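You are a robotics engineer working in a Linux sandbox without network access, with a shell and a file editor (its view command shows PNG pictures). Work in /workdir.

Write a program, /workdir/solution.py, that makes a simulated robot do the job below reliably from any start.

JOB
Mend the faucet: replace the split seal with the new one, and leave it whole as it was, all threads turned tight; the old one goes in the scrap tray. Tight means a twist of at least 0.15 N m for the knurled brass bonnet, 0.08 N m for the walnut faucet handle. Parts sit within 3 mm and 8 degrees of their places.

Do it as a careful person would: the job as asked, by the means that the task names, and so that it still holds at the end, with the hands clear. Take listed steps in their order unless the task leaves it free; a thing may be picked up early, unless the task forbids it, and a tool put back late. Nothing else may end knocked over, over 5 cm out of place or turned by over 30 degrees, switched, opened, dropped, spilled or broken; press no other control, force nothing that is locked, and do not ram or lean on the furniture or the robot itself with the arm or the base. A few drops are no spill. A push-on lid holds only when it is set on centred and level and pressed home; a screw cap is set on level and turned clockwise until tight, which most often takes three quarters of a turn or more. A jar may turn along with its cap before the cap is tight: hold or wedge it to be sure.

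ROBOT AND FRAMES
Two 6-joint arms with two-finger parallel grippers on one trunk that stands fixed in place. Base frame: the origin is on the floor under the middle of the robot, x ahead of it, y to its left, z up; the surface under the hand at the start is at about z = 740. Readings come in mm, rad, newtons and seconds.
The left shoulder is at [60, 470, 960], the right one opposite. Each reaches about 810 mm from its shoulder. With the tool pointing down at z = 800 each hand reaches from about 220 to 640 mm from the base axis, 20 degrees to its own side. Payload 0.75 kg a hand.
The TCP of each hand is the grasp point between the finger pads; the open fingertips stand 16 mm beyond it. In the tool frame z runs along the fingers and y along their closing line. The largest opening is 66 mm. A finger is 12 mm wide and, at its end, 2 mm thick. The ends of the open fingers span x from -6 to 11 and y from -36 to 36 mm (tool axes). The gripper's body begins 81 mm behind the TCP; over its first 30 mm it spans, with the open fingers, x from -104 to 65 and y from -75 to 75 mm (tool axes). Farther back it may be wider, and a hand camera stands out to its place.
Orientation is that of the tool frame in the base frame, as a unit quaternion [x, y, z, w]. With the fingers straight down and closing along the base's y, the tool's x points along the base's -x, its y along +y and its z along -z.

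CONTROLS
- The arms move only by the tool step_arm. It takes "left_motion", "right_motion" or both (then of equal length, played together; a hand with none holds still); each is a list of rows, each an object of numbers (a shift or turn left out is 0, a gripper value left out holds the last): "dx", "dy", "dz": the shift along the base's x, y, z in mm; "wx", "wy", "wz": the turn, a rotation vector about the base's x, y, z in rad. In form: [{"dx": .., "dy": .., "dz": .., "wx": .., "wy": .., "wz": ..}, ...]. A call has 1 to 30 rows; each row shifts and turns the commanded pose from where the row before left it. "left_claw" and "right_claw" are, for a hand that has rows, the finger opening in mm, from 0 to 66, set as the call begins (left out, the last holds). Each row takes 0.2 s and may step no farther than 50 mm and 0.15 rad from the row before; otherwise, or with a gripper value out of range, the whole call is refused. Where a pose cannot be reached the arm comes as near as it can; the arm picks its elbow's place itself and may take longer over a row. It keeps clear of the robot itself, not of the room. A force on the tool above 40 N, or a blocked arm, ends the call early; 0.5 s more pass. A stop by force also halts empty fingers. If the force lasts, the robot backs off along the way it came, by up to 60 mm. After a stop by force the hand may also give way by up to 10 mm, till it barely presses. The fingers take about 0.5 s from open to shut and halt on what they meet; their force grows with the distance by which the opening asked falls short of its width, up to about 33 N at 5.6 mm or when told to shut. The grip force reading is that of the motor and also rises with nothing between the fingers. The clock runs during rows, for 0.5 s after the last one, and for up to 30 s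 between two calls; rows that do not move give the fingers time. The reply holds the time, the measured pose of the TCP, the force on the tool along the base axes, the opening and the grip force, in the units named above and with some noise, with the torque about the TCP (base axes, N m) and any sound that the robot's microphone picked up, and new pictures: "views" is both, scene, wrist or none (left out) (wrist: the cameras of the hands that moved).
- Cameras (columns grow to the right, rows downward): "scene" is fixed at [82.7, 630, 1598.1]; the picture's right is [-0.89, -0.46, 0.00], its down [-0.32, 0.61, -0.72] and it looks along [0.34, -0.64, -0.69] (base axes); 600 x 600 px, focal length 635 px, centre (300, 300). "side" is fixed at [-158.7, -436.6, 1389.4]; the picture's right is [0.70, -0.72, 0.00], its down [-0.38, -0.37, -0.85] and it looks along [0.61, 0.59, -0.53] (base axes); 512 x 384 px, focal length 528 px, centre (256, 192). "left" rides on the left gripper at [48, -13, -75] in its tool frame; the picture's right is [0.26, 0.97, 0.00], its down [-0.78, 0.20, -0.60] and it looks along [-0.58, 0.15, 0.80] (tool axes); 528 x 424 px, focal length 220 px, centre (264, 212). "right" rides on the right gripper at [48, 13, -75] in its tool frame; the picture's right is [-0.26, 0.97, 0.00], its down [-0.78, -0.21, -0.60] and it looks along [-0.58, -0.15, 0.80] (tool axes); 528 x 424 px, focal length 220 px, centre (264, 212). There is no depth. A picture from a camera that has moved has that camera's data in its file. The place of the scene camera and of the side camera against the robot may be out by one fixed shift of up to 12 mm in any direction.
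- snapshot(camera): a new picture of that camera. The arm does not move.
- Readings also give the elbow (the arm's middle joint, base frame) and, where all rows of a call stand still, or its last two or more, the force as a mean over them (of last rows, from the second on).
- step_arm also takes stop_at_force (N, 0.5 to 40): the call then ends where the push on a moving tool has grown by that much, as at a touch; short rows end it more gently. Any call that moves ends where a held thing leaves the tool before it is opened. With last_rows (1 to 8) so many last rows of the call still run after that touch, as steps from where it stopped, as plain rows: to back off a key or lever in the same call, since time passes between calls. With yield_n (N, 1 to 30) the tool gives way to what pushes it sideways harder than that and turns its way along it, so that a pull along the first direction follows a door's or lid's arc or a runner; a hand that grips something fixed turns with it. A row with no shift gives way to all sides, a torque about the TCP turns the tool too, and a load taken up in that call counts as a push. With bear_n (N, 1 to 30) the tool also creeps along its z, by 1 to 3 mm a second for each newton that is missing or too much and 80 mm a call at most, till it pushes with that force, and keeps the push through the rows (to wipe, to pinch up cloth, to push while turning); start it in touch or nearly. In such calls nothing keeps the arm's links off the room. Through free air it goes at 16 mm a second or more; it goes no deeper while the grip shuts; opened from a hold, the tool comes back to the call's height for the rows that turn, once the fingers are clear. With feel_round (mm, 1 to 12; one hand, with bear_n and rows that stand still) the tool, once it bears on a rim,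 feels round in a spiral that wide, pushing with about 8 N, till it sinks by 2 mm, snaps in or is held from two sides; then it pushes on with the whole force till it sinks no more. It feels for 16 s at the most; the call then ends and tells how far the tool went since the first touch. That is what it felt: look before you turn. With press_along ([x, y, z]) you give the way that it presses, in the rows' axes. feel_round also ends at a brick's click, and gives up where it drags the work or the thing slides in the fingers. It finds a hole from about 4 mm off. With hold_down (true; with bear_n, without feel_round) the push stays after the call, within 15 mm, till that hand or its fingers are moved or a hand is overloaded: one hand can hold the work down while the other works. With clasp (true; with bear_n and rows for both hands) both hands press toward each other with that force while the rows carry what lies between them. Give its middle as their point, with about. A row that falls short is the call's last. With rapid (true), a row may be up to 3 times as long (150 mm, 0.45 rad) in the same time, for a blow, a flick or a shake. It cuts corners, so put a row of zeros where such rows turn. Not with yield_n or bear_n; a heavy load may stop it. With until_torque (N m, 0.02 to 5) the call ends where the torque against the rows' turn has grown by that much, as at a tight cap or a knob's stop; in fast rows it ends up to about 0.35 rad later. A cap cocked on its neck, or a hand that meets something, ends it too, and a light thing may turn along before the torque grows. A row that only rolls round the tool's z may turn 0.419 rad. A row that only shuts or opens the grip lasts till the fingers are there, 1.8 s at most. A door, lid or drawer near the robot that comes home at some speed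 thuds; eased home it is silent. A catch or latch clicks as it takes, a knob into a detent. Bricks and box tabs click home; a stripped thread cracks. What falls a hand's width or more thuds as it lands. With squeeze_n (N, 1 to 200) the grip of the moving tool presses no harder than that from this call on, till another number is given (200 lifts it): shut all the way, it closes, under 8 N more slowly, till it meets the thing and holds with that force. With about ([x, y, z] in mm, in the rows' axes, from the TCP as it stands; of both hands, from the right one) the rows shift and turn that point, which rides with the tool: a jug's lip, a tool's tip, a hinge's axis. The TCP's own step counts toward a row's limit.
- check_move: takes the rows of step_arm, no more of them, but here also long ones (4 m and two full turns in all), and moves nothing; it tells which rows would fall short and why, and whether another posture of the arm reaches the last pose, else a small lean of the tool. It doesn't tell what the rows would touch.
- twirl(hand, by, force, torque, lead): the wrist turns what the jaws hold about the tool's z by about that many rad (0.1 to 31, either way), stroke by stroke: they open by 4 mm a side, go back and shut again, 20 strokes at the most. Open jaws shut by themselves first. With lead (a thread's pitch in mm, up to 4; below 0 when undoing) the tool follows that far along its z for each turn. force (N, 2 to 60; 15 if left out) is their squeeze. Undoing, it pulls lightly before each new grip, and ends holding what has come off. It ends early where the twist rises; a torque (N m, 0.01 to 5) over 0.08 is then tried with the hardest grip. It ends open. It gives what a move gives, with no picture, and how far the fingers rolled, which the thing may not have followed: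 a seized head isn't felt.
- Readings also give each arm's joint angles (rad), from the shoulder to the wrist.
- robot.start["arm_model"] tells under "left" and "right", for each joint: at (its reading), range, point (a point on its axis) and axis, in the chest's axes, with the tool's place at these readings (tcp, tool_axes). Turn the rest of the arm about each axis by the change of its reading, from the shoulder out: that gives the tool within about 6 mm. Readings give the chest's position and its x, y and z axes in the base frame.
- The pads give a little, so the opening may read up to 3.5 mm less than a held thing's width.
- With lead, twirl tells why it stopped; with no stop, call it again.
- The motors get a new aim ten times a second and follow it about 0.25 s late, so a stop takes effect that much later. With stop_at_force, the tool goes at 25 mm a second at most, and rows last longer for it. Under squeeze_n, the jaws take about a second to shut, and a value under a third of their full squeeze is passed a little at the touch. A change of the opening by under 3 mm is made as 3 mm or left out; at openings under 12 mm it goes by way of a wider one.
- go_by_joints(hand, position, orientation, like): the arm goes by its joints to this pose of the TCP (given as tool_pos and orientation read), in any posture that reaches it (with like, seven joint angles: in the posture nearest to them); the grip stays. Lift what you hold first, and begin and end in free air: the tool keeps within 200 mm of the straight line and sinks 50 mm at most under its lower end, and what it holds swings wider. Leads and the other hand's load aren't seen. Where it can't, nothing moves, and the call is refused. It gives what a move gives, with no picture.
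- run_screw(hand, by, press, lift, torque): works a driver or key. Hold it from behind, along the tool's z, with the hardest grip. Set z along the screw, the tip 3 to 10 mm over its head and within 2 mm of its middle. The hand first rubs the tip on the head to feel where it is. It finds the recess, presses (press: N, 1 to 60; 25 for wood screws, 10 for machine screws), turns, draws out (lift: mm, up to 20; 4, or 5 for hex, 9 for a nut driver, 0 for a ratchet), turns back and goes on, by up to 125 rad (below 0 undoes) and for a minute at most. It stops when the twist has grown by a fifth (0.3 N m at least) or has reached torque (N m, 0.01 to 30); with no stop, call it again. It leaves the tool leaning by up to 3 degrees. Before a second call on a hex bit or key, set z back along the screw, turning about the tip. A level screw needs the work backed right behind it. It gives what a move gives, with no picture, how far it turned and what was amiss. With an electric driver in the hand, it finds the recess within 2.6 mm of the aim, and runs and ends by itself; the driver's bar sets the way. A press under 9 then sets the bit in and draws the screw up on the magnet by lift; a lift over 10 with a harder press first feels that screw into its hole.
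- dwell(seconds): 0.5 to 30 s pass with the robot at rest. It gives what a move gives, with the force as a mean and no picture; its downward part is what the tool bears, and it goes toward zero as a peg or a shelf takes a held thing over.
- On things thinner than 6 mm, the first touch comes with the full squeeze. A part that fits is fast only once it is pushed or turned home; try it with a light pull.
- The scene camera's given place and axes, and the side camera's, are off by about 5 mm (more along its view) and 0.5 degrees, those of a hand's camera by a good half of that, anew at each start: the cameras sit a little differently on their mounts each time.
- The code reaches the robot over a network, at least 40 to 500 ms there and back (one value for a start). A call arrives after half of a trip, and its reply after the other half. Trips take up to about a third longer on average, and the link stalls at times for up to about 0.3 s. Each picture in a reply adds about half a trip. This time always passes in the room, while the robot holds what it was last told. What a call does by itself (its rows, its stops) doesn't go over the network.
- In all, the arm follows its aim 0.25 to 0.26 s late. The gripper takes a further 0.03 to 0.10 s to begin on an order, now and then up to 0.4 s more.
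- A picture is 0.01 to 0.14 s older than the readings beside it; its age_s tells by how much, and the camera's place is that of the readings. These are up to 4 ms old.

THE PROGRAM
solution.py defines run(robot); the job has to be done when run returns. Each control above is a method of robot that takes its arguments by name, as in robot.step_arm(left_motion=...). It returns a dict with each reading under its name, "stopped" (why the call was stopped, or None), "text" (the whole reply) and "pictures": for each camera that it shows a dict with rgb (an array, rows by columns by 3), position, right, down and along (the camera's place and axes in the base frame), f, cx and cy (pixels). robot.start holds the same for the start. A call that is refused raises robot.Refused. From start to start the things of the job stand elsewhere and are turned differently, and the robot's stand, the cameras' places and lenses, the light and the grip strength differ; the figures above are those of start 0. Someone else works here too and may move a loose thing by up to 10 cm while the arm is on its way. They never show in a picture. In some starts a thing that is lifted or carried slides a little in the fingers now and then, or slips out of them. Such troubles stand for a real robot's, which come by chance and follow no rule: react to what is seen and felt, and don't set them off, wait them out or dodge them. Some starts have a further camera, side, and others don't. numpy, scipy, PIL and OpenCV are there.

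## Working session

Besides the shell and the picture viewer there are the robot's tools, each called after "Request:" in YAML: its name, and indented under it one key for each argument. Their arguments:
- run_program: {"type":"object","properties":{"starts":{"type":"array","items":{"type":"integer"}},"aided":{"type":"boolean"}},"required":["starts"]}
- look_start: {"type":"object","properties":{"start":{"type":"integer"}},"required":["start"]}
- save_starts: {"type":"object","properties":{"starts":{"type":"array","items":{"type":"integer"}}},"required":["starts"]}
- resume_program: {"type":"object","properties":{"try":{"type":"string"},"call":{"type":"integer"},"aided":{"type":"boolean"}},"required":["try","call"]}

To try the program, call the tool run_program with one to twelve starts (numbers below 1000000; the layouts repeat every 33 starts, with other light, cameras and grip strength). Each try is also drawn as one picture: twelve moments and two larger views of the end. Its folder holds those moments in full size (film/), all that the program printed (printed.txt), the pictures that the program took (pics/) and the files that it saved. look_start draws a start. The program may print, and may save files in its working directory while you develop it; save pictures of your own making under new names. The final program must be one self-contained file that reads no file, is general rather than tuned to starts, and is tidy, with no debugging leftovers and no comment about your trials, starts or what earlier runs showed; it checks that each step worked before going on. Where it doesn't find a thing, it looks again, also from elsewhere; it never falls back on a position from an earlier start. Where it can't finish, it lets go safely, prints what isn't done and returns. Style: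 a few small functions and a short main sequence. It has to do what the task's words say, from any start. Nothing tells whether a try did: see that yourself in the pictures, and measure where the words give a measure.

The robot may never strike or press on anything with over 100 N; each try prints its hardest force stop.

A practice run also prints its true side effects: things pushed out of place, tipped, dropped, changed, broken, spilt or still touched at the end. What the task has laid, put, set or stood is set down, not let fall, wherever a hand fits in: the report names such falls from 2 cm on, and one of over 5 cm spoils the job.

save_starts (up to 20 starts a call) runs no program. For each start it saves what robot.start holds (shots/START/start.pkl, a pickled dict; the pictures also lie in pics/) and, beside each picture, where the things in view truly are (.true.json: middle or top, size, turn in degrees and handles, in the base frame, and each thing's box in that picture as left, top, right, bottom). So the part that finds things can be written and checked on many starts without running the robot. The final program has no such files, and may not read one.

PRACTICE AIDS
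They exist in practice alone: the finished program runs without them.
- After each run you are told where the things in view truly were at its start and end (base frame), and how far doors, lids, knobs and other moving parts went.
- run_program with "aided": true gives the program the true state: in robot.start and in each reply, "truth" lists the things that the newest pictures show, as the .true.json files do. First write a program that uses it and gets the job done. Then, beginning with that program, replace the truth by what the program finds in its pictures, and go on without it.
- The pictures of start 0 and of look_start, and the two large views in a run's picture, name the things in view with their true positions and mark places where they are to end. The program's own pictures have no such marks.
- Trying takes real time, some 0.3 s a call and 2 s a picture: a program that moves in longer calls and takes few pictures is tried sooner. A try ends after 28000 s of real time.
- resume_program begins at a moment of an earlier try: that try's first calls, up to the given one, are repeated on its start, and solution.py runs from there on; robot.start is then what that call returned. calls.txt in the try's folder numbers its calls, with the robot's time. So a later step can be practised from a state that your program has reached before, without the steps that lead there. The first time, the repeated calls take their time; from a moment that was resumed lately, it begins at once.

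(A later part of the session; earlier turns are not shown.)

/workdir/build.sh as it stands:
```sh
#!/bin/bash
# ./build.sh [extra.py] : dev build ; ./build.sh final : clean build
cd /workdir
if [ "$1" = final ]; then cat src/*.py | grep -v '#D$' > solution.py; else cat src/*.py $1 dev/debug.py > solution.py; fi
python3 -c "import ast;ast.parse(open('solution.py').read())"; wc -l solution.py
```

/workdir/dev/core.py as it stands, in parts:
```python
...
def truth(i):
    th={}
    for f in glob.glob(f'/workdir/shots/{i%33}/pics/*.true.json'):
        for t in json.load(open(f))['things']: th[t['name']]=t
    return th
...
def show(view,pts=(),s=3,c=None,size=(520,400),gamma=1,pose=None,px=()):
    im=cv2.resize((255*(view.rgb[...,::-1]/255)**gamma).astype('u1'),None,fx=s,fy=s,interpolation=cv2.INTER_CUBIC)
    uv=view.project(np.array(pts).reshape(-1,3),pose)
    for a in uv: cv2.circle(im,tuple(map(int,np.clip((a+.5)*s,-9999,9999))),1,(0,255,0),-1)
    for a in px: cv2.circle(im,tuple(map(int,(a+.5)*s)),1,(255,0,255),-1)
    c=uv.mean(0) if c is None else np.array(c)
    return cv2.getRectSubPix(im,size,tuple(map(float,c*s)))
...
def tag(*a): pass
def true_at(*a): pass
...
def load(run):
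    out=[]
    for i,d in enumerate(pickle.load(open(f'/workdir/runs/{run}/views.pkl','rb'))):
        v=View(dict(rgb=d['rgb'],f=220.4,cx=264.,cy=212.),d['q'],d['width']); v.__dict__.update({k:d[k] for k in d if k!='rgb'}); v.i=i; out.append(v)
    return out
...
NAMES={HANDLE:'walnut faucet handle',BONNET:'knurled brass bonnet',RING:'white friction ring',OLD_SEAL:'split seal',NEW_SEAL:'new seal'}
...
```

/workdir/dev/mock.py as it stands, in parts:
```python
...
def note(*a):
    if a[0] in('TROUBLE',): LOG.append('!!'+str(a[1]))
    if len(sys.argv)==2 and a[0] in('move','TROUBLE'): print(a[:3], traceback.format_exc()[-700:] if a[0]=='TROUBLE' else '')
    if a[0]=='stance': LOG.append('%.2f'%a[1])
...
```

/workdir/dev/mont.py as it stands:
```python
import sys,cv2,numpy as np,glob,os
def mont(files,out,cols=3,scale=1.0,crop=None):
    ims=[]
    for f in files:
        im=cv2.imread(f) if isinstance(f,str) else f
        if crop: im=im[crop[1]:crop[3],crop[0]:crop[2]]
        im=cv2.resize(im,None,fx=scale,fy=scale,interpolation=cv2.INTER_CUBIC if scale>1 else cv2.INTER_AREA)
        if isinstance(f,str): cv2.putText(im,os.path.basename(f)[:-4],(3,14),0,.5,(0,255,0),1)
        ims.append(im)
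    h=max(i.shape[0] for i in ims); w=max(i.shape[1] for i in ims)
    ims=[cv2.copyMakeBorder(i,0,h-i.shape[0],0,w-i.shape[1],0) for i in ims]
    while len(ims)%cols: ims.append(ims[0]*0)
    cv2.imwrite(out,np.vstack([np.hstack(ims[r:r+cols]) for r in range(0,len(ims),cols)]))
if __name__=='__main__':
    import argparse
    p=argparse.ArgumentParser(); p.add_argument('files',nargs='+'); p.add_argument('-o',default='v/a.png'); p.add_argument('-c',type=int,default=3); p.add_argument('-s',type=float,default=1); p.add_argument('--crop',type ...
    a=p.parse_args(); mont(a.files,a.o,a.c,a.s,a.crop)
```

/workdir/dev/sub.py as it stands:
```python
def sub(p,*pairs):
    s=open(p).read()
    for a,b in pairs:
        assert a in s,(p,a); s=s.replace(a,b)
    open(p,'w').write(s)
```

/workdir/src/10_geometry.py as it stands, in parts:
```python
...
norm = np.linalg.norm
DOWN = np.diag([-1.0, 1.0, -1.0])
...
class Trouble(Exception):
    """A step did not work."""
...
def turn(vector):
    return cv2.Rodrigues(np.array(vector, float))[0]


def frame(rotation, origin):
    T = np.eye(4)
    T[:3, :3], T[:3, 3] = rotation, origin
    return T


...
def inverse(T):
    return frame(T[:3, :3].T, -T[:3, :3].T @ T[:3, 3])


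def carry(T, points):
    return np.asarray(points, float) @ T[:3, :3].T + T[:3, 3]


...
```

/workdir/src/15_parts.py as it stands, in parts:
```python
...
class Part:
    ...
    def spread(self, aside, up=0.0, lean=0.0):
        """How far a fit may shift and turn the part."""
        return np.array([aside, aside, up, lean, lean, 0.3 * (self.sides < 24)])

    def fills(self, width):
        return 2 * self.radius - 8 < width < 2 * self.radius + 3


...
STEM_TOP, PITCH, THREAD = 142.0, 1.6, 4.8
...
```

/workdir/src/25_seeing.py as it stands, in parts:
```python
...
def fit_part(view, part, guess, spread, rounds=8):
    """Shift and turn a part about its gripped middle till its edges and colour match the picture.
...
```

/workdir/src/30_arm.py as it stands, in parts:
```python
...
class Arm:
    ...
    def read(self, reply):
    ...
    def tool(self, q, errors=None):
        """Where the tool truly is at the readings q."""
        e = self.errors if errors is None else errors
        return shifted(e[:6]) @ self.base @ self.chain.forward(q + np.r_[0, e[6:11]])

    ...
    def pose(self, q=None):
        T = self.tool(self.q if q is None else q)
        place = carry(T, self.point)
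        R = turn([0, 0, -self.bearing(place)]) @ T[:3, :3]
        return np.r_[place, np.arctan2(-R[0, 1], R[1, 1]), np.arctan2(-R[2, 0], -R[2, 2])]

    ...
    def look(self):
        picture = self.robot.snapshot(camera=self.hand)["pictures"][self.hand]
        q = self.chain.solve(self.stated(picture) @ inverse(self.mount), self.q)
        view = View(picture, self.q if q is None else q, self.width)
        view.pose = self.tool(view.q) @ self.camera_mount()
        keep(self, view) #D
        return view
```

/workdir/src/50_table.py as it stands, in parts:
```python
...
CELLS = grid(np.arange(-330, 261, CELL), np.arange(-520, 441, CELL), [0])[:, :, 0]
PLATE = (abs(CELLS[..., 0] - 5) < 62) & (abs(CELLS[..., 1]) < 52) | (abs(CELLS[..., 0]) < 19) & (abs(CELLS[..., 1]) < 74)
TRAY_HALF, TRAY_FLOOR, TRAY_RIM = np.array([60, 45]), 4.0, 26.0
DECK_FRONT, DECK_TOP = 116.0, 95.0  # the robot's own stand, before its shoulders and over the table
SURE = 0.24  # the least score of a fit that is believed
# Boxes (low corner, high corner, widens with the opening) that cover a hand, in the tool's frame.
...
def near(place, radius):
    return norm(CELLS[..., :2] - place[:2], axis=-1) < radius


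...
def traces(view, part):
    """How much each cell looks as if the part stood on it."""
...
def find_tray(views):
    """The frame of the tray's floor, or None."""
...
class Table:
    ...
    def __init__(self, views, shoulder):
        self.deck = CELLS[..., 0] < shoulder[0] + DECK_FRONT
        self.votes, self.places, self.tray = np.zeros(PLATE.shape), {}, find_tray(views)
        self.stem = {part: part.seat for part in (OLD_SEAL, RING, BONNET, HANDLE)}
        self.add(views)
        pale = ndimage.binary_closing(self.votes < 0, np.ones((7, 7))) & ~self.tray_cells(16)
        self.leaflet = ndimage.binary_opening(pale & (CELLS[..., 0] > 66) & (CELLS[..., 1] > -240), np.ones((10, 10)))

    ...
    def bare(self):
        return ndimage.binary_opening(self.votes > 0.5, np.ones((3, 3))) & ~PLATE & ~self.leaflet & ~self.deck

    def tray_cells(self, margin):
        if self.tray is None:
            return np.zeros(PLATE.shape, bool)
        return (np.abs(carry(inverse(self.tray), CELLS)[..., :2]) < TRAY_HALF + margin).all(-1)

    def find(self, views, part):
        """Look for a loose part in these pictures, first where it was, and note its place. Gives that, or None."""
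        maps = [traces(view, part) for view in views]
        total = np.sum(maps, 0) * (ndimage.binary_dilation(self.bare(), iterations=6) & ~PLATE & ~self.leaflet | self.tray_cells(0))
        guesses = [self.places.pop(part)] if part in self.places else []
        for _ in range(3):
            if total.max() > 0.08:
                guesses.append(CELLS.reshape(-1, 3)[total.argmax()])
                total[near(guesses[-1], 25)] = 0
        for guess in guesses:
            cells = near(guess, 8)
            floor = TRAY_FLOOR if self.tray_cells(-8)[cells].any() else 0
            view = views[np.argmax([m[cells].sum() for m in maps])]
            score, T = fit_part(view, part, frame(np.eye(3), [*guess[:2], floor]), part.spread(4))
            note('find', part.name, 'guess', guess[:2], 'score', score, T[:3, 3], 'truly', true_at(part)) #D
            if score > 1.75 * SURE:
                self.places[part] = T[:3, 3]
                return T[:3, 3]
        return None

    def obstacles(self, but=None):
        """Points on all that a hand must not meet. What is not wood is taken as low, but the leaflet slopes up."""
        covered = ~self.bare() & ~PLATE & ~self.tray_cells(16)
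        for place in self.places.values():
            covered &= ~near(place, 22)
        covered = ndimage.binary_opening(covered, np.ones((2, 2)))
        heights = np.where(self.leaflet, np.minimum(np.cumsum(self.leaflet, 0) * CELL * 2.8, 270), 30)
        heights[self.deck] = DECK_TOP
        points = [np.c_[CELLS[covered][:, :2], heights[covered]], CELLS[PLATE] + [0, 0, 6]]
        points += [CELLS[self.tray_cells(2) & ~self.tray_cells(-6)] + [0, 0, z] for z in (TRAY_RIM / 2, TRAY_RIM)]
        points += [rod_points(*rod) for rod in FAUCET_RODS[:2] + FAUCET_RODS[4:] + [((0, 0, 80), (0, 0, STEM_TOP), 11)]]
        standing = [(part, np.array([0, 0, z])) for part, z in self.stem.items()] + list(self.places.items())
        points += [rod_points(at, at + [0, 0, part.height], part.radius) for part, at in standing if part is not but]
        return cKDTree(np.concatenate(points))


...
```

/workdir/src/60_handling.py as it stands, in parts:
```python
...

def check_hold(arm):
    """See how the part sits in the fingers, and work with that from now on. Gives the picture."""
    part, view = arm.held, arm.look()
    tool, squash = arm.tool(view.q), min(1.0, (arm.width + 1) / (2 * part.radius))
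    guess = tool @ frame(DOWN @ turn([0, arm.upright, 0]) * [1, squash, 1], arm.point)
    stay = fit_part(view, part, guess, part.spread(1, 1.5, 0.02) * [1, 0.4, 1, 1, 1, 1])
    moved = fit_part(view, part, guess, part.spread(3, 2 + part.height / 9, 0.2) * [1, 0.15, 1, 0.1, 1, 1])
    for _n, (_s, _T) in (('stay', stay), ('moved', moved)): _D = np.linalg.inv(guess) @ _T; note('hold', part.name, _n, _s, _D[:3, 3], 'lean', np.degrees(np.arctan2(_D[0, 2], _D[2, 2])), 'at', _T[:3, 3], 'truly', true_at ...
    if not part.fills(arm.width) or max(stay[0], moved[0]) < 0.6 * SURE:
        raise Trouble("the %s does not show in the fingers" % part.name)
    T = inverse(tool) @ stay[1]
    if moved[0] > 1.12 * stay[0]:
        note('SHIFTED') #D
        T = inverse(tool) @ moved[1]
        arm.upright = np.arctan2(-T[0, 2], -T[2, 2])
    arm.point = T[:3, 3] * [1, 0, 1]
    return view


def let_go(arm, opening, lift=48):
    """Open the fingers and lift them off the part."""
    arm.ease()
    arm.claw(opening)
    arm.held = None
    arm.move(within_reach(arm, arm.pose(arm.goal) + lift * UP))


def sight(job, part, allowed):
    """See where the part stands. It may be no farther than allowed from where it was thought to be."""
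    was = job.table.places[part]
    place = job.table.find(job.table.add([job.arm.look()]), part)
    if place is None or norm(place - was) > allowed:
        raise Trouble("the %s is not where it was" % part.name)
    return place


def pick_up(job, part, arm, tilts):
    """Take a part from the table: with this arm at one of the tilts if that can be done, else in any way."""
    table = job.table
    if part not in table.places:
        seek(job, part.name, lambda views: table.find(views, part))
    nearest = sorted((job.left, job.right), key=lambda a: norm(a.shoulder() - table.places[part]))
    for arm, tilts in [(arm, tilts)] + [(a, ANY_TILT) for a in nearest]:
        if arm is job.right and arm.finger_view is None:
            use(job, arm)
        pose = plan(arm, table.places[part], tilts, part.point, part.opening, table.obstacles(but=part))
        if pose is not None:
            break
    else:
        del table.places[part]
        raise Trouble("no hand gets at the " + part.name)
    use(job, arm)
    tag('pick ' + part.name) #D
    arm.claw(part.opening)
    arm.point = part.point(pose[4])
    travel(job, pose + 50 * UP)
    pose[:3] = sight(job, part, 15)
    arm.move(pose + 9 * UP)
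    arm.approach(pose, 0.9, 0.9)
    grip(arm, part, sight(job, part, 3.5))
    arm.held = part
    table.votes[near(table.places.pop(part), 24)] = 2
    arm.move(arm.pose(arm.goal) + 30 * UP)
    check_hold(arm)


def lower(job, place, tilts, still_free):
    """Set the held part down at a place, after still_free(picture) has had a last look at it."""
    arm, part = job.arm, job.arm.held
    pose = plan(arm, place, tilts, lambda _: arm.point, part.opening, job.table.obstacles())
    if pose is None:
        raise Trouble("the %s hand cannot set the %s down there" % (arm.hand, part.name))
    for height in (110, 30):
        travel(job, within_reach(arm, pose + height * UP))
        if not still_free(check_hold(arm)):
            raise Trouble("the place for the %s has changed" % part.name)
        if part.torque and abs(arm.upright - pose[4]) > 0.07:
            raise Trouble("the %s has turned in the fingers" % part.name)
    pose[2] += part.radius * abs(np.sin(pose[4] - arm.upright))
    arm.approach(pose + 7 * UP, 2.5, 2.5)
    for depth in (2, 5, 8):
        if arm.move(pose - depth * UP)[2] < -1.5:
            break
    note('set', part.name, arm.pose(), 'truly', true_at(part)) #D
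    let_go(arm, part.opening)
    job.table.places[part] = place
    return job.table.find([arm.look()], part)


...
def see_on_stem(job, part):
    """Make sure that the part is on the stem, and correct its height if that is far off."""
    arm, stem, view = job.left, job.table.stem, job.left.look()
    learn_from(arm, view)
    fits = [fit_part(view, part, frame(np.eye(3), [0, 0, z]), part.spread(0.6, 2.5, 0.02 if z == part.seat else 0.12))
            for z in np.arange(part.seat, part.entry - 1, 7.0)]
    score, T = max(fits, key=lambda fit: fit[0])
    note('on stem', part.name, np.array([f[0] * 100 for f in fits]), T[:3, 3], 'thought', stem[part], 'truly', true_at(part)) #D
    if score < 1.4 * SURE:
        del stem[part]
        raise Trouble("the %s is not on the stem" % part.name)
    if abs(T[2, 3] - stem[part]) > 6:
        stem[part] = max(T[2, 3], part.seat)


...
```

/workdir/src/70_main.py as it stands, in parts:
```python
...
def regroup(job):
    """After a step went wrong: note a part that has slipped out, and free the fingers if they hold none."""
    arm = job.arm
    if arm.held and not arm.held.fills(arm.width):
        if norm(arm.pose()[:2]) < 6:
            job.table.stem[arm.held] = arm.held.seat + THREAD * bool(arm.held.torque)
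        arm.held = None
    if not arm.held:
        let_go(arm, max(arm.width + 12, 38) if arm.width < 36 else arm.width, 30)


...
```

View /workdir/v/a.png

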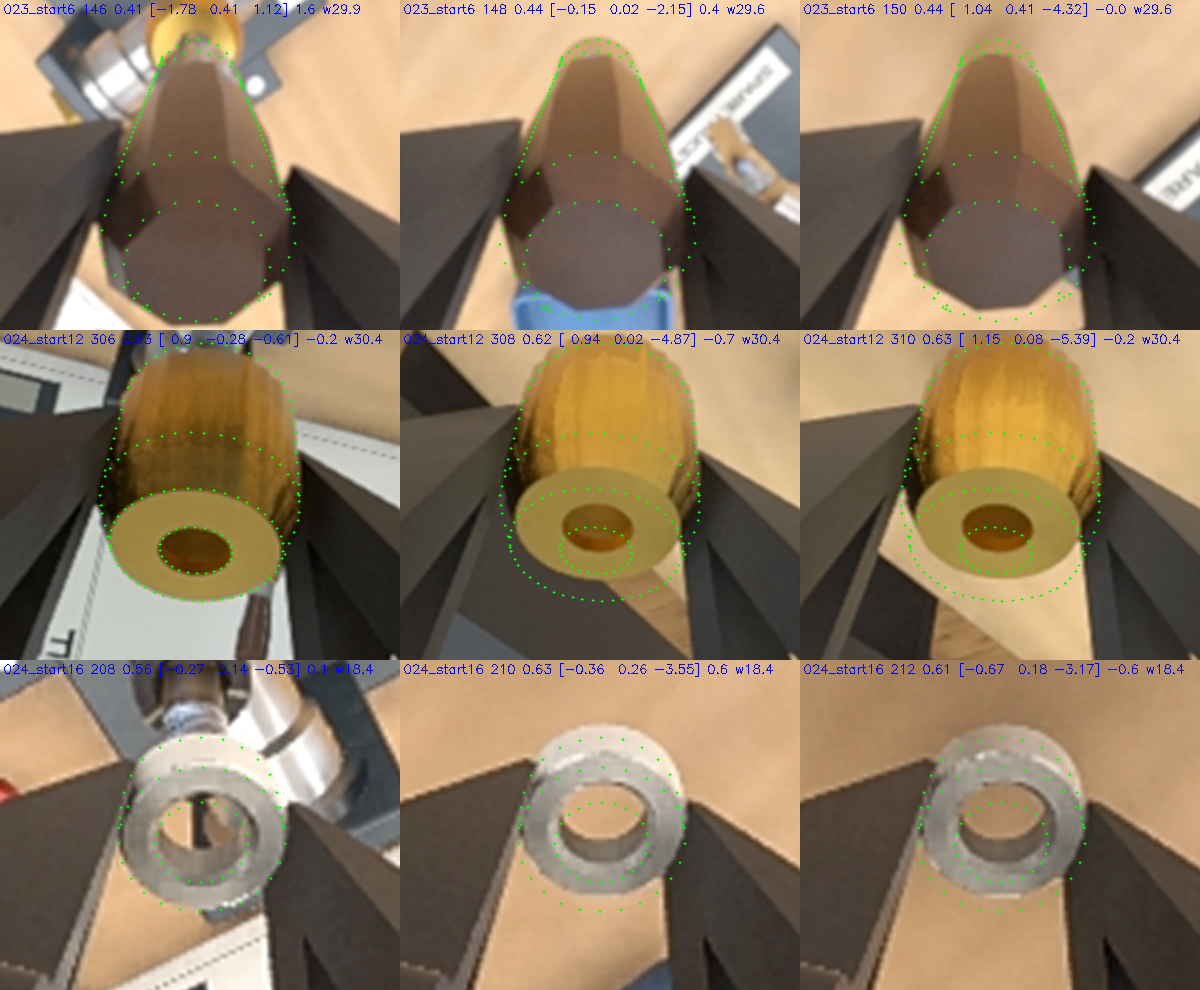

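```bash
cd /workdir; cat > dev/an21.py <<'EOF'
from core import *
P={p.name:p for p in NAMES}
runs=sys.argv[1:] or ['023_start6','023_start9']+['024_start%d'%i for i in (4,12,0,16,23,31)]
res={}
for run in runs:
    V=load(run); g=None
    for v in V:
        if not v.held: g=None; continue
        part=P[v.held]; t=v.truth.get(NAMES[part])
        if g is None: g=frame(DOWN@turn([0,v.upright,0]),v.point)
        if t is None or t['call']<v.call-1 or not v.tag.startswith(('put','take')): continue
        c=np.array(t['centre'])-v.F0
        G=v.tool@g; sq=min(1,(v.width+1)/(2*part.radius)); Gs=G@np.diag([1,sq,1,1])
        def err(T): return (carry(T,[0,0,part.height/2])-c)@G[:3,:3]
        A=err(G); C=err(v.tool@frame(DOWN@turn([0,v.upright,0]),v.point))
        B=err(fit_part(v,part,Gs,[.3,.4,3,.005,.005,.3*(part.sides<24)])[1])
        D=err(fit_part(v,part,Gs,[1,.4,1.5,.005,.005,.3*(part.sides<24)])[1])
        E=err(fit_part(v,part,Gs,[2,.4,4,.005,.005,.3*(part.sides<24)])[1])
        res.setdefault((part.name,v.tag[:3]),[]).append(np.r_[A,C,B,D,E])
for k in sorted(res):
    r=np.array(res[k]); print(k,len(r))
    for j,n in enumerate(('grip','logged','xtight','stay','free')): print('   %-7s'%n,'mean',r[:,3*j:3*j+3].mean(0),'sd',r[:,3*j:3*j+3].std(0))
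EOF
time python3 dev/an21.py
```

```text
('bonnet', 'put') 14
   grip    mean [ 0.03 -0.31  0.17] sd [0.48 0.32 0.33]
   logged  mean [ 0.2  -0.31 -0.01] sd [0.39 0.32 0.45]
   xtight  mean [ 0.05 -0.26  0.1 ] sd [0.43 0.35 0.42]
   stay    mean [ 0.13 -0.26 -0.  ] sd [0.37 0.35 0.32]
   free    mean [ 0.18 -0.25 -0.11] sd [0.38 0.33 0.46]
('bonnet', 'tak') 8
   grip    mean [-1.21  0.27  1.98] sd [0.71 0.36 1.22]
   logged  mean [-1.21  0.27  1.98] sd [0.71 0.36 1.22]
   xtight  mean [-1.09  0.24  0.58] sd [0.64 0.45 0.39]
   stay    mean [-0.95  0.25  0.51] sd [0.52 0.4  0.51]
   free    mean [-0.5   0.34 -0.18] sd [0.36 0.45 0.58]
('friction ring', 'put') 16
   grip    mean [-0.33 -0.4   0.06] sd [0.83 0.42 0.28]
   logged  mean [-0.04 -0.4  -0.34] sd [0.6  0.42 0.4 ]
   xtight  mean [-0.3  -0.13  0.08] sd [0.79 0.42 0.58]
   stay    mean [-0.1  -0.08 -0.16] sd [0.65 0.4  0.41]
   free    mean [-0.   -0.08 -0.38] sd [0.63 0.43 0.56]
('friction ring', 'tak') 8
   grip    mean [-0.05 -0.54  0.29] sd [0.54 0.41 0.87]
   logged  mean [-0.05 -0.54  0.29] sd [0.54 0.41 0.87]
   xtight  mean [-0.08 -0.35 -0.65] sd [0.48 0.42 0.54]
   stay    mean [-0.23 -0.39 -0.32] sd [0.4  0.41 0.49]
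   free    mean [-0.16 -0.32 -0.5 ] sd [0.28 0.42 0.71]
('handle', 'put') 19
   grip    mean [-0.34 -0.09  0.23] sd [0.75 0.47 0.68]
   logged  mean [ 0.02 -0.09  0.76] sd [2.17 0.47 0.85]
   xtight  mean [-0.4  -0.12  0.38] sd [0.65 0.69 0.65]
   stay    mean [-0.65 -0.18  0.53] sd [0.5  0.64 0.48]
   free    mean [-0.85 -0.18  0.82] sd [0.68 0.63 0.67]
('handle', 'tak') 8
   grip    mean [-1.18  0.29 -0.  ] sd [0.99 0.45 0.32]
   logged  mean [-1.18  0.29 -0.  ] sd [0.99 0.45 0.32]
   xtight  mean [-1.28  0.4   0.16] sd [0.92 0.52 0.55]
   stay    mean [-1.48  0.3   0.25] sd [0.93 0.51 0.43]
   free    mean [-1.7   0.26  0.54] sd [1.1  0.54 0.52]
('new seal', 'put') 16
   grip    mean [-0.62 -0.47  0.28] sd [0.43 0.34 0.53]
   logged  mean [ 0.06 -0.47 -0.71] sd [0.37 0.34 0.46]
   xtight  mean [-0.51 -0.37  0.16] sd [0.37 0.34 0.59]
   stay    mean [-0.19 -0.33 -0.31] sd [0.29 0.34 0.38]
   free    mean [ 0.38 -0.26 -1.31] sd [0.39 0.34 0.7 ]
('split seal', 'tak') 8
   grip    mean [-0.6  -0.35  0.24] sd [0.31 0.4  0.51]
   logged  mean [-0.6  -0.35  0.24] sd [0.31 0.4  0.51]
   xtight  mean [-0.49 -0.45  0.1 ] sd [0.33 0.41 0.79]
   stay    mean [-0.18 -0.39 -0.31] sd [0.47 0.38 0.61]
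   free    mean [ 0.2  -0.34 -1.  ] sd [0.7  0.36 0.91]
real	0m43.497s
user	0m43.716s
sys	0m1.153s
```

```bash
cd /workdir && python3 - <<'EOF'
import sys; sys.path.insert(0,'dev')
from sub import sub
s=open('src/60_handling.py').read()
a=s.index('def check_hold(arm)'); b=s.index('def let_go(arm')
s=s[:a]+'''def check_hold(arm):
    """See how far the part has slid in the fingers, and work with that from now on. Gives the picture.

    Only the washers, which the very fingertips hold, are likely to tip in them as well.
    """
    part, view = arm.held, arm.look()
    tool, squash = arm.tool(view.q), min(1.0, (arm.width + 1) / (2 * part.radius))
    guess = tool @ frame(DOWN @ turn([0, arm.upright, 0]) * [1, squash, 1], arm.point)
    score, T = fit_part(view, part, guess, part.spread(0.8, 2.5, 0.005) * [1, 0.5, 1, 1, 1, 1])
    _D = np.linalg.inv(guess) @ T; note('hold', part.name, score, _D[:3, 3], 'at', T[:3, 3], 'truly', true_at(part)) #D
    if not part.torque:
        other, tipped = fit_part(view, part, guess, (2, 0.4, 3, 0.02, 0.2, 0))
        if other > 1.12 * score:
            score, T = other, tipped
            arm.upright = np.arctan2(*-(inverse(tool) @ T)[[0, 2], 2])
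            note('SHIFTED', score, arm.upright, T[:3, 3]) #D
    if not part.fills(arm.width) or score < 0.5 * SURE:
        raise Trouble("the %s does not show in the fingers" % part.name)
    arm.point = carry(inverse(tool), T[:3, 3]) * [1, 0, 1]
    return view


'''+s[b:]
open('src/60_handling.py','w').write(s)
sub('src/60_handling.py',
('''        if part.torque and abs(arm.upright - pose[4]) > 0.07:
            raise Trouble("the %s has turned in the fingers" % part.name)
''',''),
('for depth in (2, 5, 8):','for depth in range(2, 24, 3):'),
('''    job.table.places[part] = place
    return job.table.find([arm.look()], part)''','''    job.table.places[part] = place
    return job.table.find([arm.look()], part)'''),
('''    if place is None or norm(place - was) > allowed:
''','''    if place is None:
        job.table.lose(part, was)
    if place is None or norm(place - was) > allowed:
'''),
('''        del table.places[part]
        raise Trouble("no hand''','''        table.lose(part, table.places[part])
        raise Trouble("no hand'''),
('score < 1.4 * SURE','score < SURE'),
('''        del stem[part]
        raise Trouble("the %s is not on''','''        job.table.lose(part, np.zeros(3))
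        raise Trouble("the %s is not on'''))
s=open('src/50_table.py').read()
a=s.index('    def find(self'); b=s.index('    def obstacles(self')
s=s[:a]+'''    def lose(self, part, place):
        """The part is not, or no longer, at this place, but it is likely to be near it."""
        self.places.pop(part, None)
        self.stem.pop(part, None)
        self.lost.setdefault(part, []).append(place * [1, 1, 0])

    def find(self, views, part):
        """Look for a loose part in these pictures, and note its place. Gives that, or None.

        The farther from where it was last, and the oftener it was missed at a spot, the better it has to show.
        """
        maps = [traces(view, part) for view in views]
        total = np.sum(maps, 0) * (ndimage.binary_dilation(self.bare(), iterations=6) & ~PLATE & ~self.leaflet | self.tray_cells(0))
        missed = self.lost.get(part, [])
        guesses = [self.places[part]] if part in self.places else []
        last, best = (guesses + missed + [None])[0], (SURE, None)
        for _ in range(3):
            for guess in guesses:
                total[near(guess, 20)] = 0
            if total.max() > 0.08:
                guesses.append(CELLS.reshape(-1, 3)[total.argmax()])
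        for guess in guesses:
            cells = near(guess, 8)
            floor = TRAY_FLOOR if self.tray_cells(-8)[cells].any() else 0
            view = views[np.argmax([m[cells].sum() for m in maps])]
            score, T = fit_part(view, part, frame(np.eye(3), [*guess[:2], floor]), part.spread(4))
            note('find', part.name, 'guess', guess[:2], 'score', score, T[:3, 3], 'truly', true_at(part)) #D
            score *= 0.7 + (0 if last is None else 0.3 * max(1 - norm(T[:3, 3] - last) / 300, 0))
            score *= 0.8 ** sum(norm(T[:3, 3] - place) < 12 for place in missed)
            if score > best[0]:
                best = (score, T[:3, 3])
                self.places[part] = T[:3, 3]
            if score > 1.5 * SURE:
                break
        return best[1]

'''+s[b:]
open('src/50_table.py','w').write(s)
sub('src/50_table.py',('SURE = 0.24 ','SURE = 0.3 '),
('self.votes, self.places, self.tray = np.zeros(PLATE.shape), {}, find_tray(views)','self.votes, self.places, self.lost, self.tray = np.zeros(PLATE.shape), {}, {}, find_tray(views)'))
sub('src/70_main.py',
('''        if norm(arm.pose()[:2]) < 6:
            job.table.stem[arm.held] = arm.held.seat + THREAD * bool(arm.held.torque)
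''','''        if norm(arm.pose()[:2]) < 6:
            job.table.stem[arm.held] = arm.held.seat + THREAD * bool(arm.held.torque)
        else:
            job.table.lose(arm.held, arm.pose()[:3])
'''),('tries=6','tries=8'))
sub('src/60_handling.py',("    arm.held = part\n    table.votes[near","    arm.held, table.lost[part] = part, []\n    table.votes[near"))
EOF
./build.sh; python3 dev/mock.py 4 6 | cut -c1-300
```

```text
1333 solution.py
4 [470.  60.] 444 4s 0.35 | 0.25 | 0.15 | LOW | LOW | 0.15 | set split seal | LOW | LOW | survey
6 [370.  60.] 390 6s 0.00 | 0.00 | 0.00 | LOW | LOW | 0.00 | set split seal | survey | set new seal | LOW | LOW
```

Request:
run_program:
  starts: [37,40,44,47,48,54,55,57,59,62,63,64]
  aided: true

```text
start 37: the program ran to its end; ended at 1371 s after 872 calls; force stops 0; side effects: none; picture: runs/025_start37/film.png
truly, at the start (base frame, mm): new seal middle [357.0, -34.0, 744.0], turned 86.0 degrees; knurled brass bonnet middle [470.0, 60.0, 845.0], turned -90.0 degrees; walnut faucet handle middle [470.0, 60.0, 908.0], turned -90.0 degrees; scrap top [526.0, -135.0, 744.0], turned -131.0 degrees; peg board middle [414.0, 261.0, 751.0], turned -62.0 degrees; scrap tray middle [526.0, -135.0, 753.0], turned -131.0 degrees
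truly, at the end (base frame, mm): new seal middle [470.0, 60.0, 845.0], turned 28.0 degrees; knurled brass bonnet middle [470.0, 60.0, 846.0], turned -86.0 degrees; walnut faucet handle middle [470.0, 60.0, 908.0], turned -106.0 degrees; split seal middle [532.0, -143.0, 748.0], turned -96.0 degrees; scrap top [527.0, -135.0, 744.0], turned -131.0 degrees; peg board middle [414.0, 261.0, 751.0], turned -62.0 degrees
The faucet is mended.
cpu 32 s, 67 views

start 40: the program ran to its end; ended at 561 s after 352 calls; force stops 0; side effects: kt seal is still touched; picture: runs/025_start40/film.png
truly, at the start (base frame, mm): new seal middle [520.0, 38.0, 744.0], turned -139.0 degrees; knurled brass bonnet middle [420.0, 110.0, 845.0], turned -90.0 degrees; walnut faucet handle middle [420.0, 110.0, 908.0], turned -90.0 degrees; scrap top [422.0, -133.0, 744.0], turned -109.0 degrees; scrap tray middle [422.0, -133.0, 753.0], turned -109.0 degrees; peg board middle [385.0, 352.0, 751.0], turned -73.0 degrees
truly, at the end (base frame, mm): new seal middle [312.0, 41.0, 856.0], turned -162.0 degrees; white friction ring middle [267.0, 20.0, 744.0], turned -10.0 degrees; knurled brass bonnet middle [331.0, 204.0, 755.0], turned 83.0 degrees; walnut faucet handle middle [306.0, 108.0, 782.0], turned -174.0 degrees; split seal middle [424.0, -136.0, 748.0], turned -137.0 degrees; scrap top [423.0, -133.0, 744.0], turned -109.0 degrees; scrap tray middle [423.0, -133.0, 753.0], turned -109.0 degrees; peg board middle [385.0, 352.0, 751.0], turned -73.0 degrees; leaflet middle [716.0, 146.0, 873.0], turned -86.0 degrees
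Trying again: the place for the new seal has changed
Trying again: the place for the new seal has changed
Trying again: the place for the new seal has changed
Trying again: the place for the new seal has changed
Trying again: the place for the new seal has changed
Trying again: there is no room on the table for the new seal
Trying again: there is no room on the table for the new seal
Trying again: there is no room on the table for the new seal
Traceback (most recent call last):
  File "solution.py", line 1326, in run
    try: _run(Proxy(robot))
         ~~~~^^^^^^^^^^^^^^
  File "solution.py", line 1287, in run
    persist(job, step, part)
    ~~~~~~~^^^^^^^^^^^^^^^^^
  File "solution.py", line 1276, in persist
    raise Trouble("giving up on the " + part.name)
<run_path>.Trouble: giving up on the new seal

cpu 27 s, 51 views

start 44: the program ran to its end; ended at 1248 s after 836 calls; force stops 0; side effects: none; picture: runs/025_start44/film.png
truly, at the start (base frame, mm): new seal middle [326.0, -15.0, 744.0], turned 55.0 degrees; knurled brass bonnet middle [470.0, 60.0, 845.0], turned -90.0 degrees; walnut faucet handle middle [470.0, 60.0, 908.0], turned -90.0 degrees; scrap top [465.0, -191.0, 744.0], turned -3.0 degrees; peg board middle [337.0, 201.0, 751.0], turned -106.0 degrees; scrap tray middle [465.0, -191.0, 753.0], turned -3.0 degrees
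truly, at the end (base frame, mm): new seal middle [470.0, 59.0, 844.0], turned 62.0 degrees; knurled brass bonnet middle [470.0, 60.0, 846.0], turned -84.0 degrees; walnut faucet handle middle [472.0, 189.0, 782.0], turned -97.0 degrees; split seal middle [468.0, -201.0, 748.0], turned -93.0 degrees; scrap top [465.0, -191.0, 744.0], turned -3.0 degrees; scrap tray middle [465.0, -191.0, 753.0], turned -3.0 degrees; peg board middle [337.0, 201.0, 751.0], turned -106.0 degrees
Trying again: the bonnet is not where it was
Trying again: the left arm was stopped (stopped in row 3 (left hand): the held thing left the tool; the commanded pose is now the measured one)
Trying again: the handle is not where it was
Trying again: the handle is not where it was
Trying again: the handle is not where it was
Trying again: the handle is not where it was
Trying again: the handle is not where it was
Trying again: the handle is nowhere to be seen
Trying again: the handle is nowhere to be seen
Traceback (most recent call last):
  File "solution.py", line 1326, in run
    try: _run(Proxy(robot))
         ~~~~^^^^^^^^^^^^^^
  File "solution.py", line 1287, in run
    persist(job, step, part)
    ~~~~~~~^^^^^^^^^^^^^^^^^
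  File "solution.py", line 1276, in persist
    raise Trouble("giving up on the " + part.name)
<run_path>.Trouble: giving up on the handle

cpu 67 s, 113 views

start 47: the program ran to its end; ended at 914 s after 620 calls; force stops 0; side effects: none; picture: runs/025_start47/film.png
truly, at the start (base frame, mm): new seal middle [531.0, 24.0, 744.0], turned -28.0 degrees; knurled brass bonnet middle [470.0, 160.0, 845.0], turned -90.0 degrees; walnut faucet handle middle [470.0, 160.0, 908.0], turned -90.0 degrees; scrap top [372.0, -25.0, 744.0], turned 39.0 degrees; scrap tray middle [372.0, -25.0, 753.0], turned 39.0 degrees; peg board middle [484.0, 403.0, 751.0], turned -114.0 degrees
truly, at the end (base frame, mm): new seal middle [470.0, 160.0, 845.0], turned -142.0 degrees; knurled brass bonnet middle [470.0, 160.0, 846.0], turned 58.0 degrees; walnut faucet handle middle [470.0, 160.0, 908.0], turned -163.0 degrees; split seal middle [370.0, -26.0, 748.0], turned -108.0 degrees; scrap top [371.0, -24.0, 744.0], turned 39.0 degrees; peg board middle [484.0, 403.0, 751.0], turned -114.0 degrees
The faucet is mended.
cpu 30 s, 60 views

start 48: the program ran to its end; ended at 1250 s after 941 calls; force stops 0; side effects: none; picture: runs/025_start48/film.png
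truly, at the start (base frame, mm): new seal middle [352.0, -13.0, 744.0], turned -139.0 degrees; knurled brass bonnet middle [470.0, 60.0, 845.0], turned -90.0 degrees; walnut faucet handle middle [470.0, 60.0, 908.0], turned -90.0 degrees; scrap top [351.0, -209.0, 744.0], turned 150.0 degrees; scrap tray middle [351.0, -209.0, 753.0], turned 150.0 degrees; peg board middle [400.0, 313.0, 751.0], turned -74.0 degrees
truly, at the end (base frame, mm): new seal middle [470.0, 59.0, 845.0], turned 110.0 degrees; knurled brass bonnet middle [470.0, 60.0, 846.0], turned -83.0 degrees; walnut faucet handle middle [470.0, 60.0, 909.0], turned -115.0 degrees; split seal middle [352.0, -216.0, 748.0], turned 18.0 degrees; scrap top [351.0, -209.0, 744.0], turned 150.0 degrees; peg board middle [400.0, 313.0, 751.0], turned -74.0 degrees; scrap tray middle [351.0, -209.0, 753.0], turned 150.0 degrees
The faucet is mended.
cpu 33 s, 67 views

start 54: the program ran to its end; ended at 1279 s after 933 calls; force stops 0; side effects: none; picture: runs/025_start54/film.png
truly, at the start (base frame, mm): new seal middle [372.0, -111.0, 744.0], turned 10.0 degrees; knurled brass bonnet middle [420.0, 10.0, 845.0], turned -90.0 degrees; walnut faucet handle middle [420.0, 10.0, 908.0], turned -90.0 degrees; scrap top [331.0, -226.0, 744.0], turned -148.0 degrees; scrap tray middle [331.0, -226.0, 753.0], turned -148.0 degrees; peg board middle [341.0, 253.0, 751.0], turned -104.0 degrees
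truly, at the end (base frame, mm): new seal middle [420.0, 10.0, 844.0], turned -27.0 degrees; knurled brass bonnet middle [420.0, 10.0, 845.0], turned -86.0 degrees; walnut faucet handle middle [420.0, 10.0, 908.0], turned -113.0 degrees; split seal middle [330.0, -235.0, 748.0], turned 27.0 degrees; scrap top [330.0, -226.0, 744.0], turned -148.0 degrees; peg board middle [341.0, 253.0, 751.0], turned -104.0 degrees; scrap tray middle [330.0, -226.0, 753.0], turned -148.0 degrees
The faucet is mended.
cpu 35 s, 74 views

start 55: the program ran to its end; ended at 1424 s after 863 calls; force stops 0; side effects: none; picture: runs/025_start55/film.png
truly, at the start (base frame, mm): new seal middle [378.0, 11.0, 744.0], turned 116.0 degrees; knurled brass bonnet middle [470.0, 60.0, 845.0], turned -90.0 degrees; walnut faucet handle middle [470.0, 60.0, 908.0], turned -90.0 degrees; scrap top [470.0, -93.0, 744.0], turned 84.0 degrees; peg board middle [295.0, 165.0, 751.0], turned -95.0 degrees; scrap tray middle [470.0, -93.0, 753.0], turned 84.0 degrees
truly, at the end (base frame, mm): new seal middle [470.0, 60.0, 845.0], turned 61.0 degrees; knurled brass bonnet middle [470.0, 60.0, 846.0], turned -85.0 degrees; walnut faucet handle middle [470.0, 60.0, 908.0], turned -98.0 degrees; split seal middle [472.0, -96.0, 748.0], turned -168.0 degrees; scrap top [471.0, -93.0, 744.0], turned 84.0 degrees; peg board middle [295.0, 165.0, 751.0], turned -95.0 degrees
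The faucet is mended.
cpu 33 s, 66 views

start 57: the program ran to its end; ended at 1598 s after 861 calls; force stops 0; side effects: none; picture: runs/025_start57/film.png
truly, at the start (base frame, mm): new seal middle [388.0, 3.0, 744.0], turned 4.0 degrees; knurled brass bonnet middle [470.0, 60.0, 845.0], turned -90.0 degrees; walnut faucet handle middle [470.0, 60.0, 908.0], turned -90.0 degrees; scrap top [433.0, -97.0, 744.0], turned 88.0 degrees; scrap tray middle [433.0, -97.0, 753.0], turned 88.0 degrees
truly, at the end (base frame, mm): knurled brass bonnet middle [470.0, 60.0, 846.0], turned 35.0 degrees; walnut faucet handle middle [470.0, 60.0, 908.0], turned -118.0 degrees; split seal middle [435.0, -101.0, 748.0], turned -71.0 degrees; scrap top [434.0, -96.0, 744.0], turned 88.0 degrees; peg board middle [507.0, 313.0, 751.0], turned -111.0 degrees
Trying again: the left arm was stopped (stopped in row 2 (left hand): the held thing left the tool; the commanded pose is now the measured one)
The faucet is mended.
cpu 35 s, 67 views

start 59: the program ran to its end; ended at 1333 s after 926 calls; force stops 0; side effects: none; picture: runs/025_start59/film.png
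truly, at the start (base frame, mm): new seal middle [389.0, -195.0, 744.0], turned 108.0 degrees; knurled brass bonnet middle [470.0, 60.0, 845.0], turned -90.0 degrees; walnut faucet handle middle [470.0, 60.0, 908.0], turned -90.0 degrees; scrap top [391.0, -87.0, 744.0], turned 0.0 degrees; scrap tray middle [391.0, -87.0, 753.0], turned 0.0 degrees; peg board middle [421.0, 293.0, 751.0], turned -73.0 degrees
truly, at the end (base frame, mm): new seal middle [470.0, 60.0, 844.0], turned 29.0 degrees; knurled brass bonnet middle [470.0, 60.0, 845.0], turned 4.0 degrees; walnut faucet handle middle [470.0, 60.0, 908.0], turned -109.0 degrees; split seal middle [394.0, -91.0, 748.0], turned 13.0 degrees; scrap top [391.0, -87.0, 744.0], turned 0.0 degrees; peg board middle [421.0, 293.0, 751.0], turned -73.0 degrees
Trying again: the left arm was stopped (stopped in row 2 (left hand): the held thing left the tool; the commanded pose is now the measured one)
The faucet is mended.
cpu 35 s, 74 views

start 62: the program ran to its end; ended at 871 s after 529 calls; force stops 0; side effects: none; picture: runs/025_start62/film.png
truly, at the start (base frame, mm): new seal middle [276.0, -20.0, 744.0], turned 171.0 degrees; knurled brass bonnet middle [370.0, 60.0, 845.0], turned -90.0 degrees; walnut faucet handle middle [370.0, 60.0, 908.0], turned -90.0 degrees; scrap top [374.0, -105.0, 744.0], turned -89.0 degrees; scrap tray middle [374.0, -105.0, 753.0], turned -89.0 degrees; peg board middle [375.0, 307.0, 751.0], turned -88.0 degrees; leaflet middle [587.0, 51.0, 873.0], turned -94.0 degrees
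truly, at the end (base frame, mm): new seal middle [371.0, 60.0, 845.0], turned 172.0 degrees; white friction ring middle [370.0, 60.0, 853.0], turned -95.0 degrees; knurled brass bonnet middle [401.0, 209.0, 768.0], turned -41.0 degrees; walnut faucet handle middle [256.0, 76.0, 782.0], turned -176.0 degrees; split seal middle [376.0, -112.0, 748.0], turned -29.0 degrees; scrap top [375.0, -105.0, 744.0], turned -89.0 degrees; peg board middle [375.0, 307.0, 751.0], turned -88.0 degrees; scrap tray middle [375.0, -105.0, 753.0], turned -89.0 degrees
Trying again: the left arm was stopped (stopped in row 19 (left hand): the held thing left the tool; the commanded pose is now the measured one)
Trying again: the split seal is not where it was
Trying again: the split seal is not where it was
Trying again: no hand gets at the bonnet
Trying again: no hand gets at the bonnet
Trying again: no hand gets at the bonnet
Trying again: no hand gets at the bonnet
Trying again: no hand gets at the bonnet
Trying again: no hand gets at the bonnet
Trying again: no hand gets at the bonnet
Trying again: the bonnet is nowhere to be seen
Traceback (most recent call last):
  File "solution.py", line 1326, in run
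    try: _run(Proxy(robot))
         ~~~~^^^^^^^^^^^^^^
  File "solution.py", line 1287, in run
    persist(job, step, part)
    ~~~~~~~^^^^^^^^^^^^^^^^^
  File "solution.py", line 1276, in persist
    raise Trouble("giving up on the " + part.name)
<run_path>.Trouble: giving up on the bonnet

cpu 66 s, 94 views

start 63: the program ran to its end; ended at 1237 s after 842 calls; force stops 0; side effects: none; picture: runs/025_start63/film.png
truly, at the start (base frame, mm): new seal middle [294.0, -89.0, 744.0], turned -156.0 degrees; knurled brass bonnet middle [420.0, 10.0, 845.0], turned -90.0 degrees; walnut faucet handle middle [420.0, 10.0, 908.0], turned -90.0 degrees; scrap top [420.0, -202.0, 744.0], turned 0.0 degrees; peg board middle [326.0, 209.0, 751.0], turned -119.0 degrees; scrap tray middle [420.0, -202.0, 753.0], turned 0.0 degrees
truly, at the end (base frame, mm): new seal middle [420.0, 10.0, 845.0], turned -38.0 degrees; knurled brass bonnet middle [420.0, 10.0, 846.0], turned -82.0 degrees; walnut faucet handle middle [420.0, 10.0, 908.0], turned -106.0 degrees; split seal middle [424.0, -209.0, 748.0], turned 16.0 degrees; scrap top [420.0, -201.0, 744.0], turned 0.0 degrees; peg board middle [326.0, 209.0, 751.0], turned -119.0 degrees; scrap tray middle [420.0, -201.0, 753.0], turned 0.0 degrees
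Trying again: the new seal is not where it was
The faucet is mended.
cpu 34 s, 70 views

start 64: the program ran to its end; ended at 1115 s after 763 calls; force stops 0; side effects: none; picture: runs/025_start64/film.png
truly, at the start (base frame, mm): new seal middle [294.0, 95.0, 744.0], turned 126.0 degrees; knurled brass bonnet middle [370.0, 10.0, 845.0], turned -90.0 degrees; walnut faucet handle middle [370.0, 10.0, 908.0], turned -90.0 degrees; scrap top [346.0, -156.0, 744.0], turned 147.0 degrees; scrap tray middle [346.0, -156.0, 753.0], turned 147.0 degrees; peg board middle [359.0, 287.0, 751.0], turned -102.0 degrees; leaflet middle [581.0, 38.0, 873.0], turned -91.0 degrees
truly, at the end (base frame, mm): new seal middle [370.0, 9.0, 845.0], turned 169.0 degrees; knurled brass bonnet middle [370.0, 10.0, 846.0], turned -162.0 degrees; walnut faucet handle middle [370.0, 10.0, 908.0], turned -86.0 degrees; split seal middle [349.0, -161.0, 748.0], turned 61.0 degrees; scrap top [347.0, -155.0, 744.0], turned 147.0 degrees; peg board middle [359.0, 287.0, 751.0], turned -102.0 degrees; scrap tray middle [347.0, -155.0, 753.0], turned 147.0 degrees
The faucet is mended.
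cpu 32 s, 68 views
```

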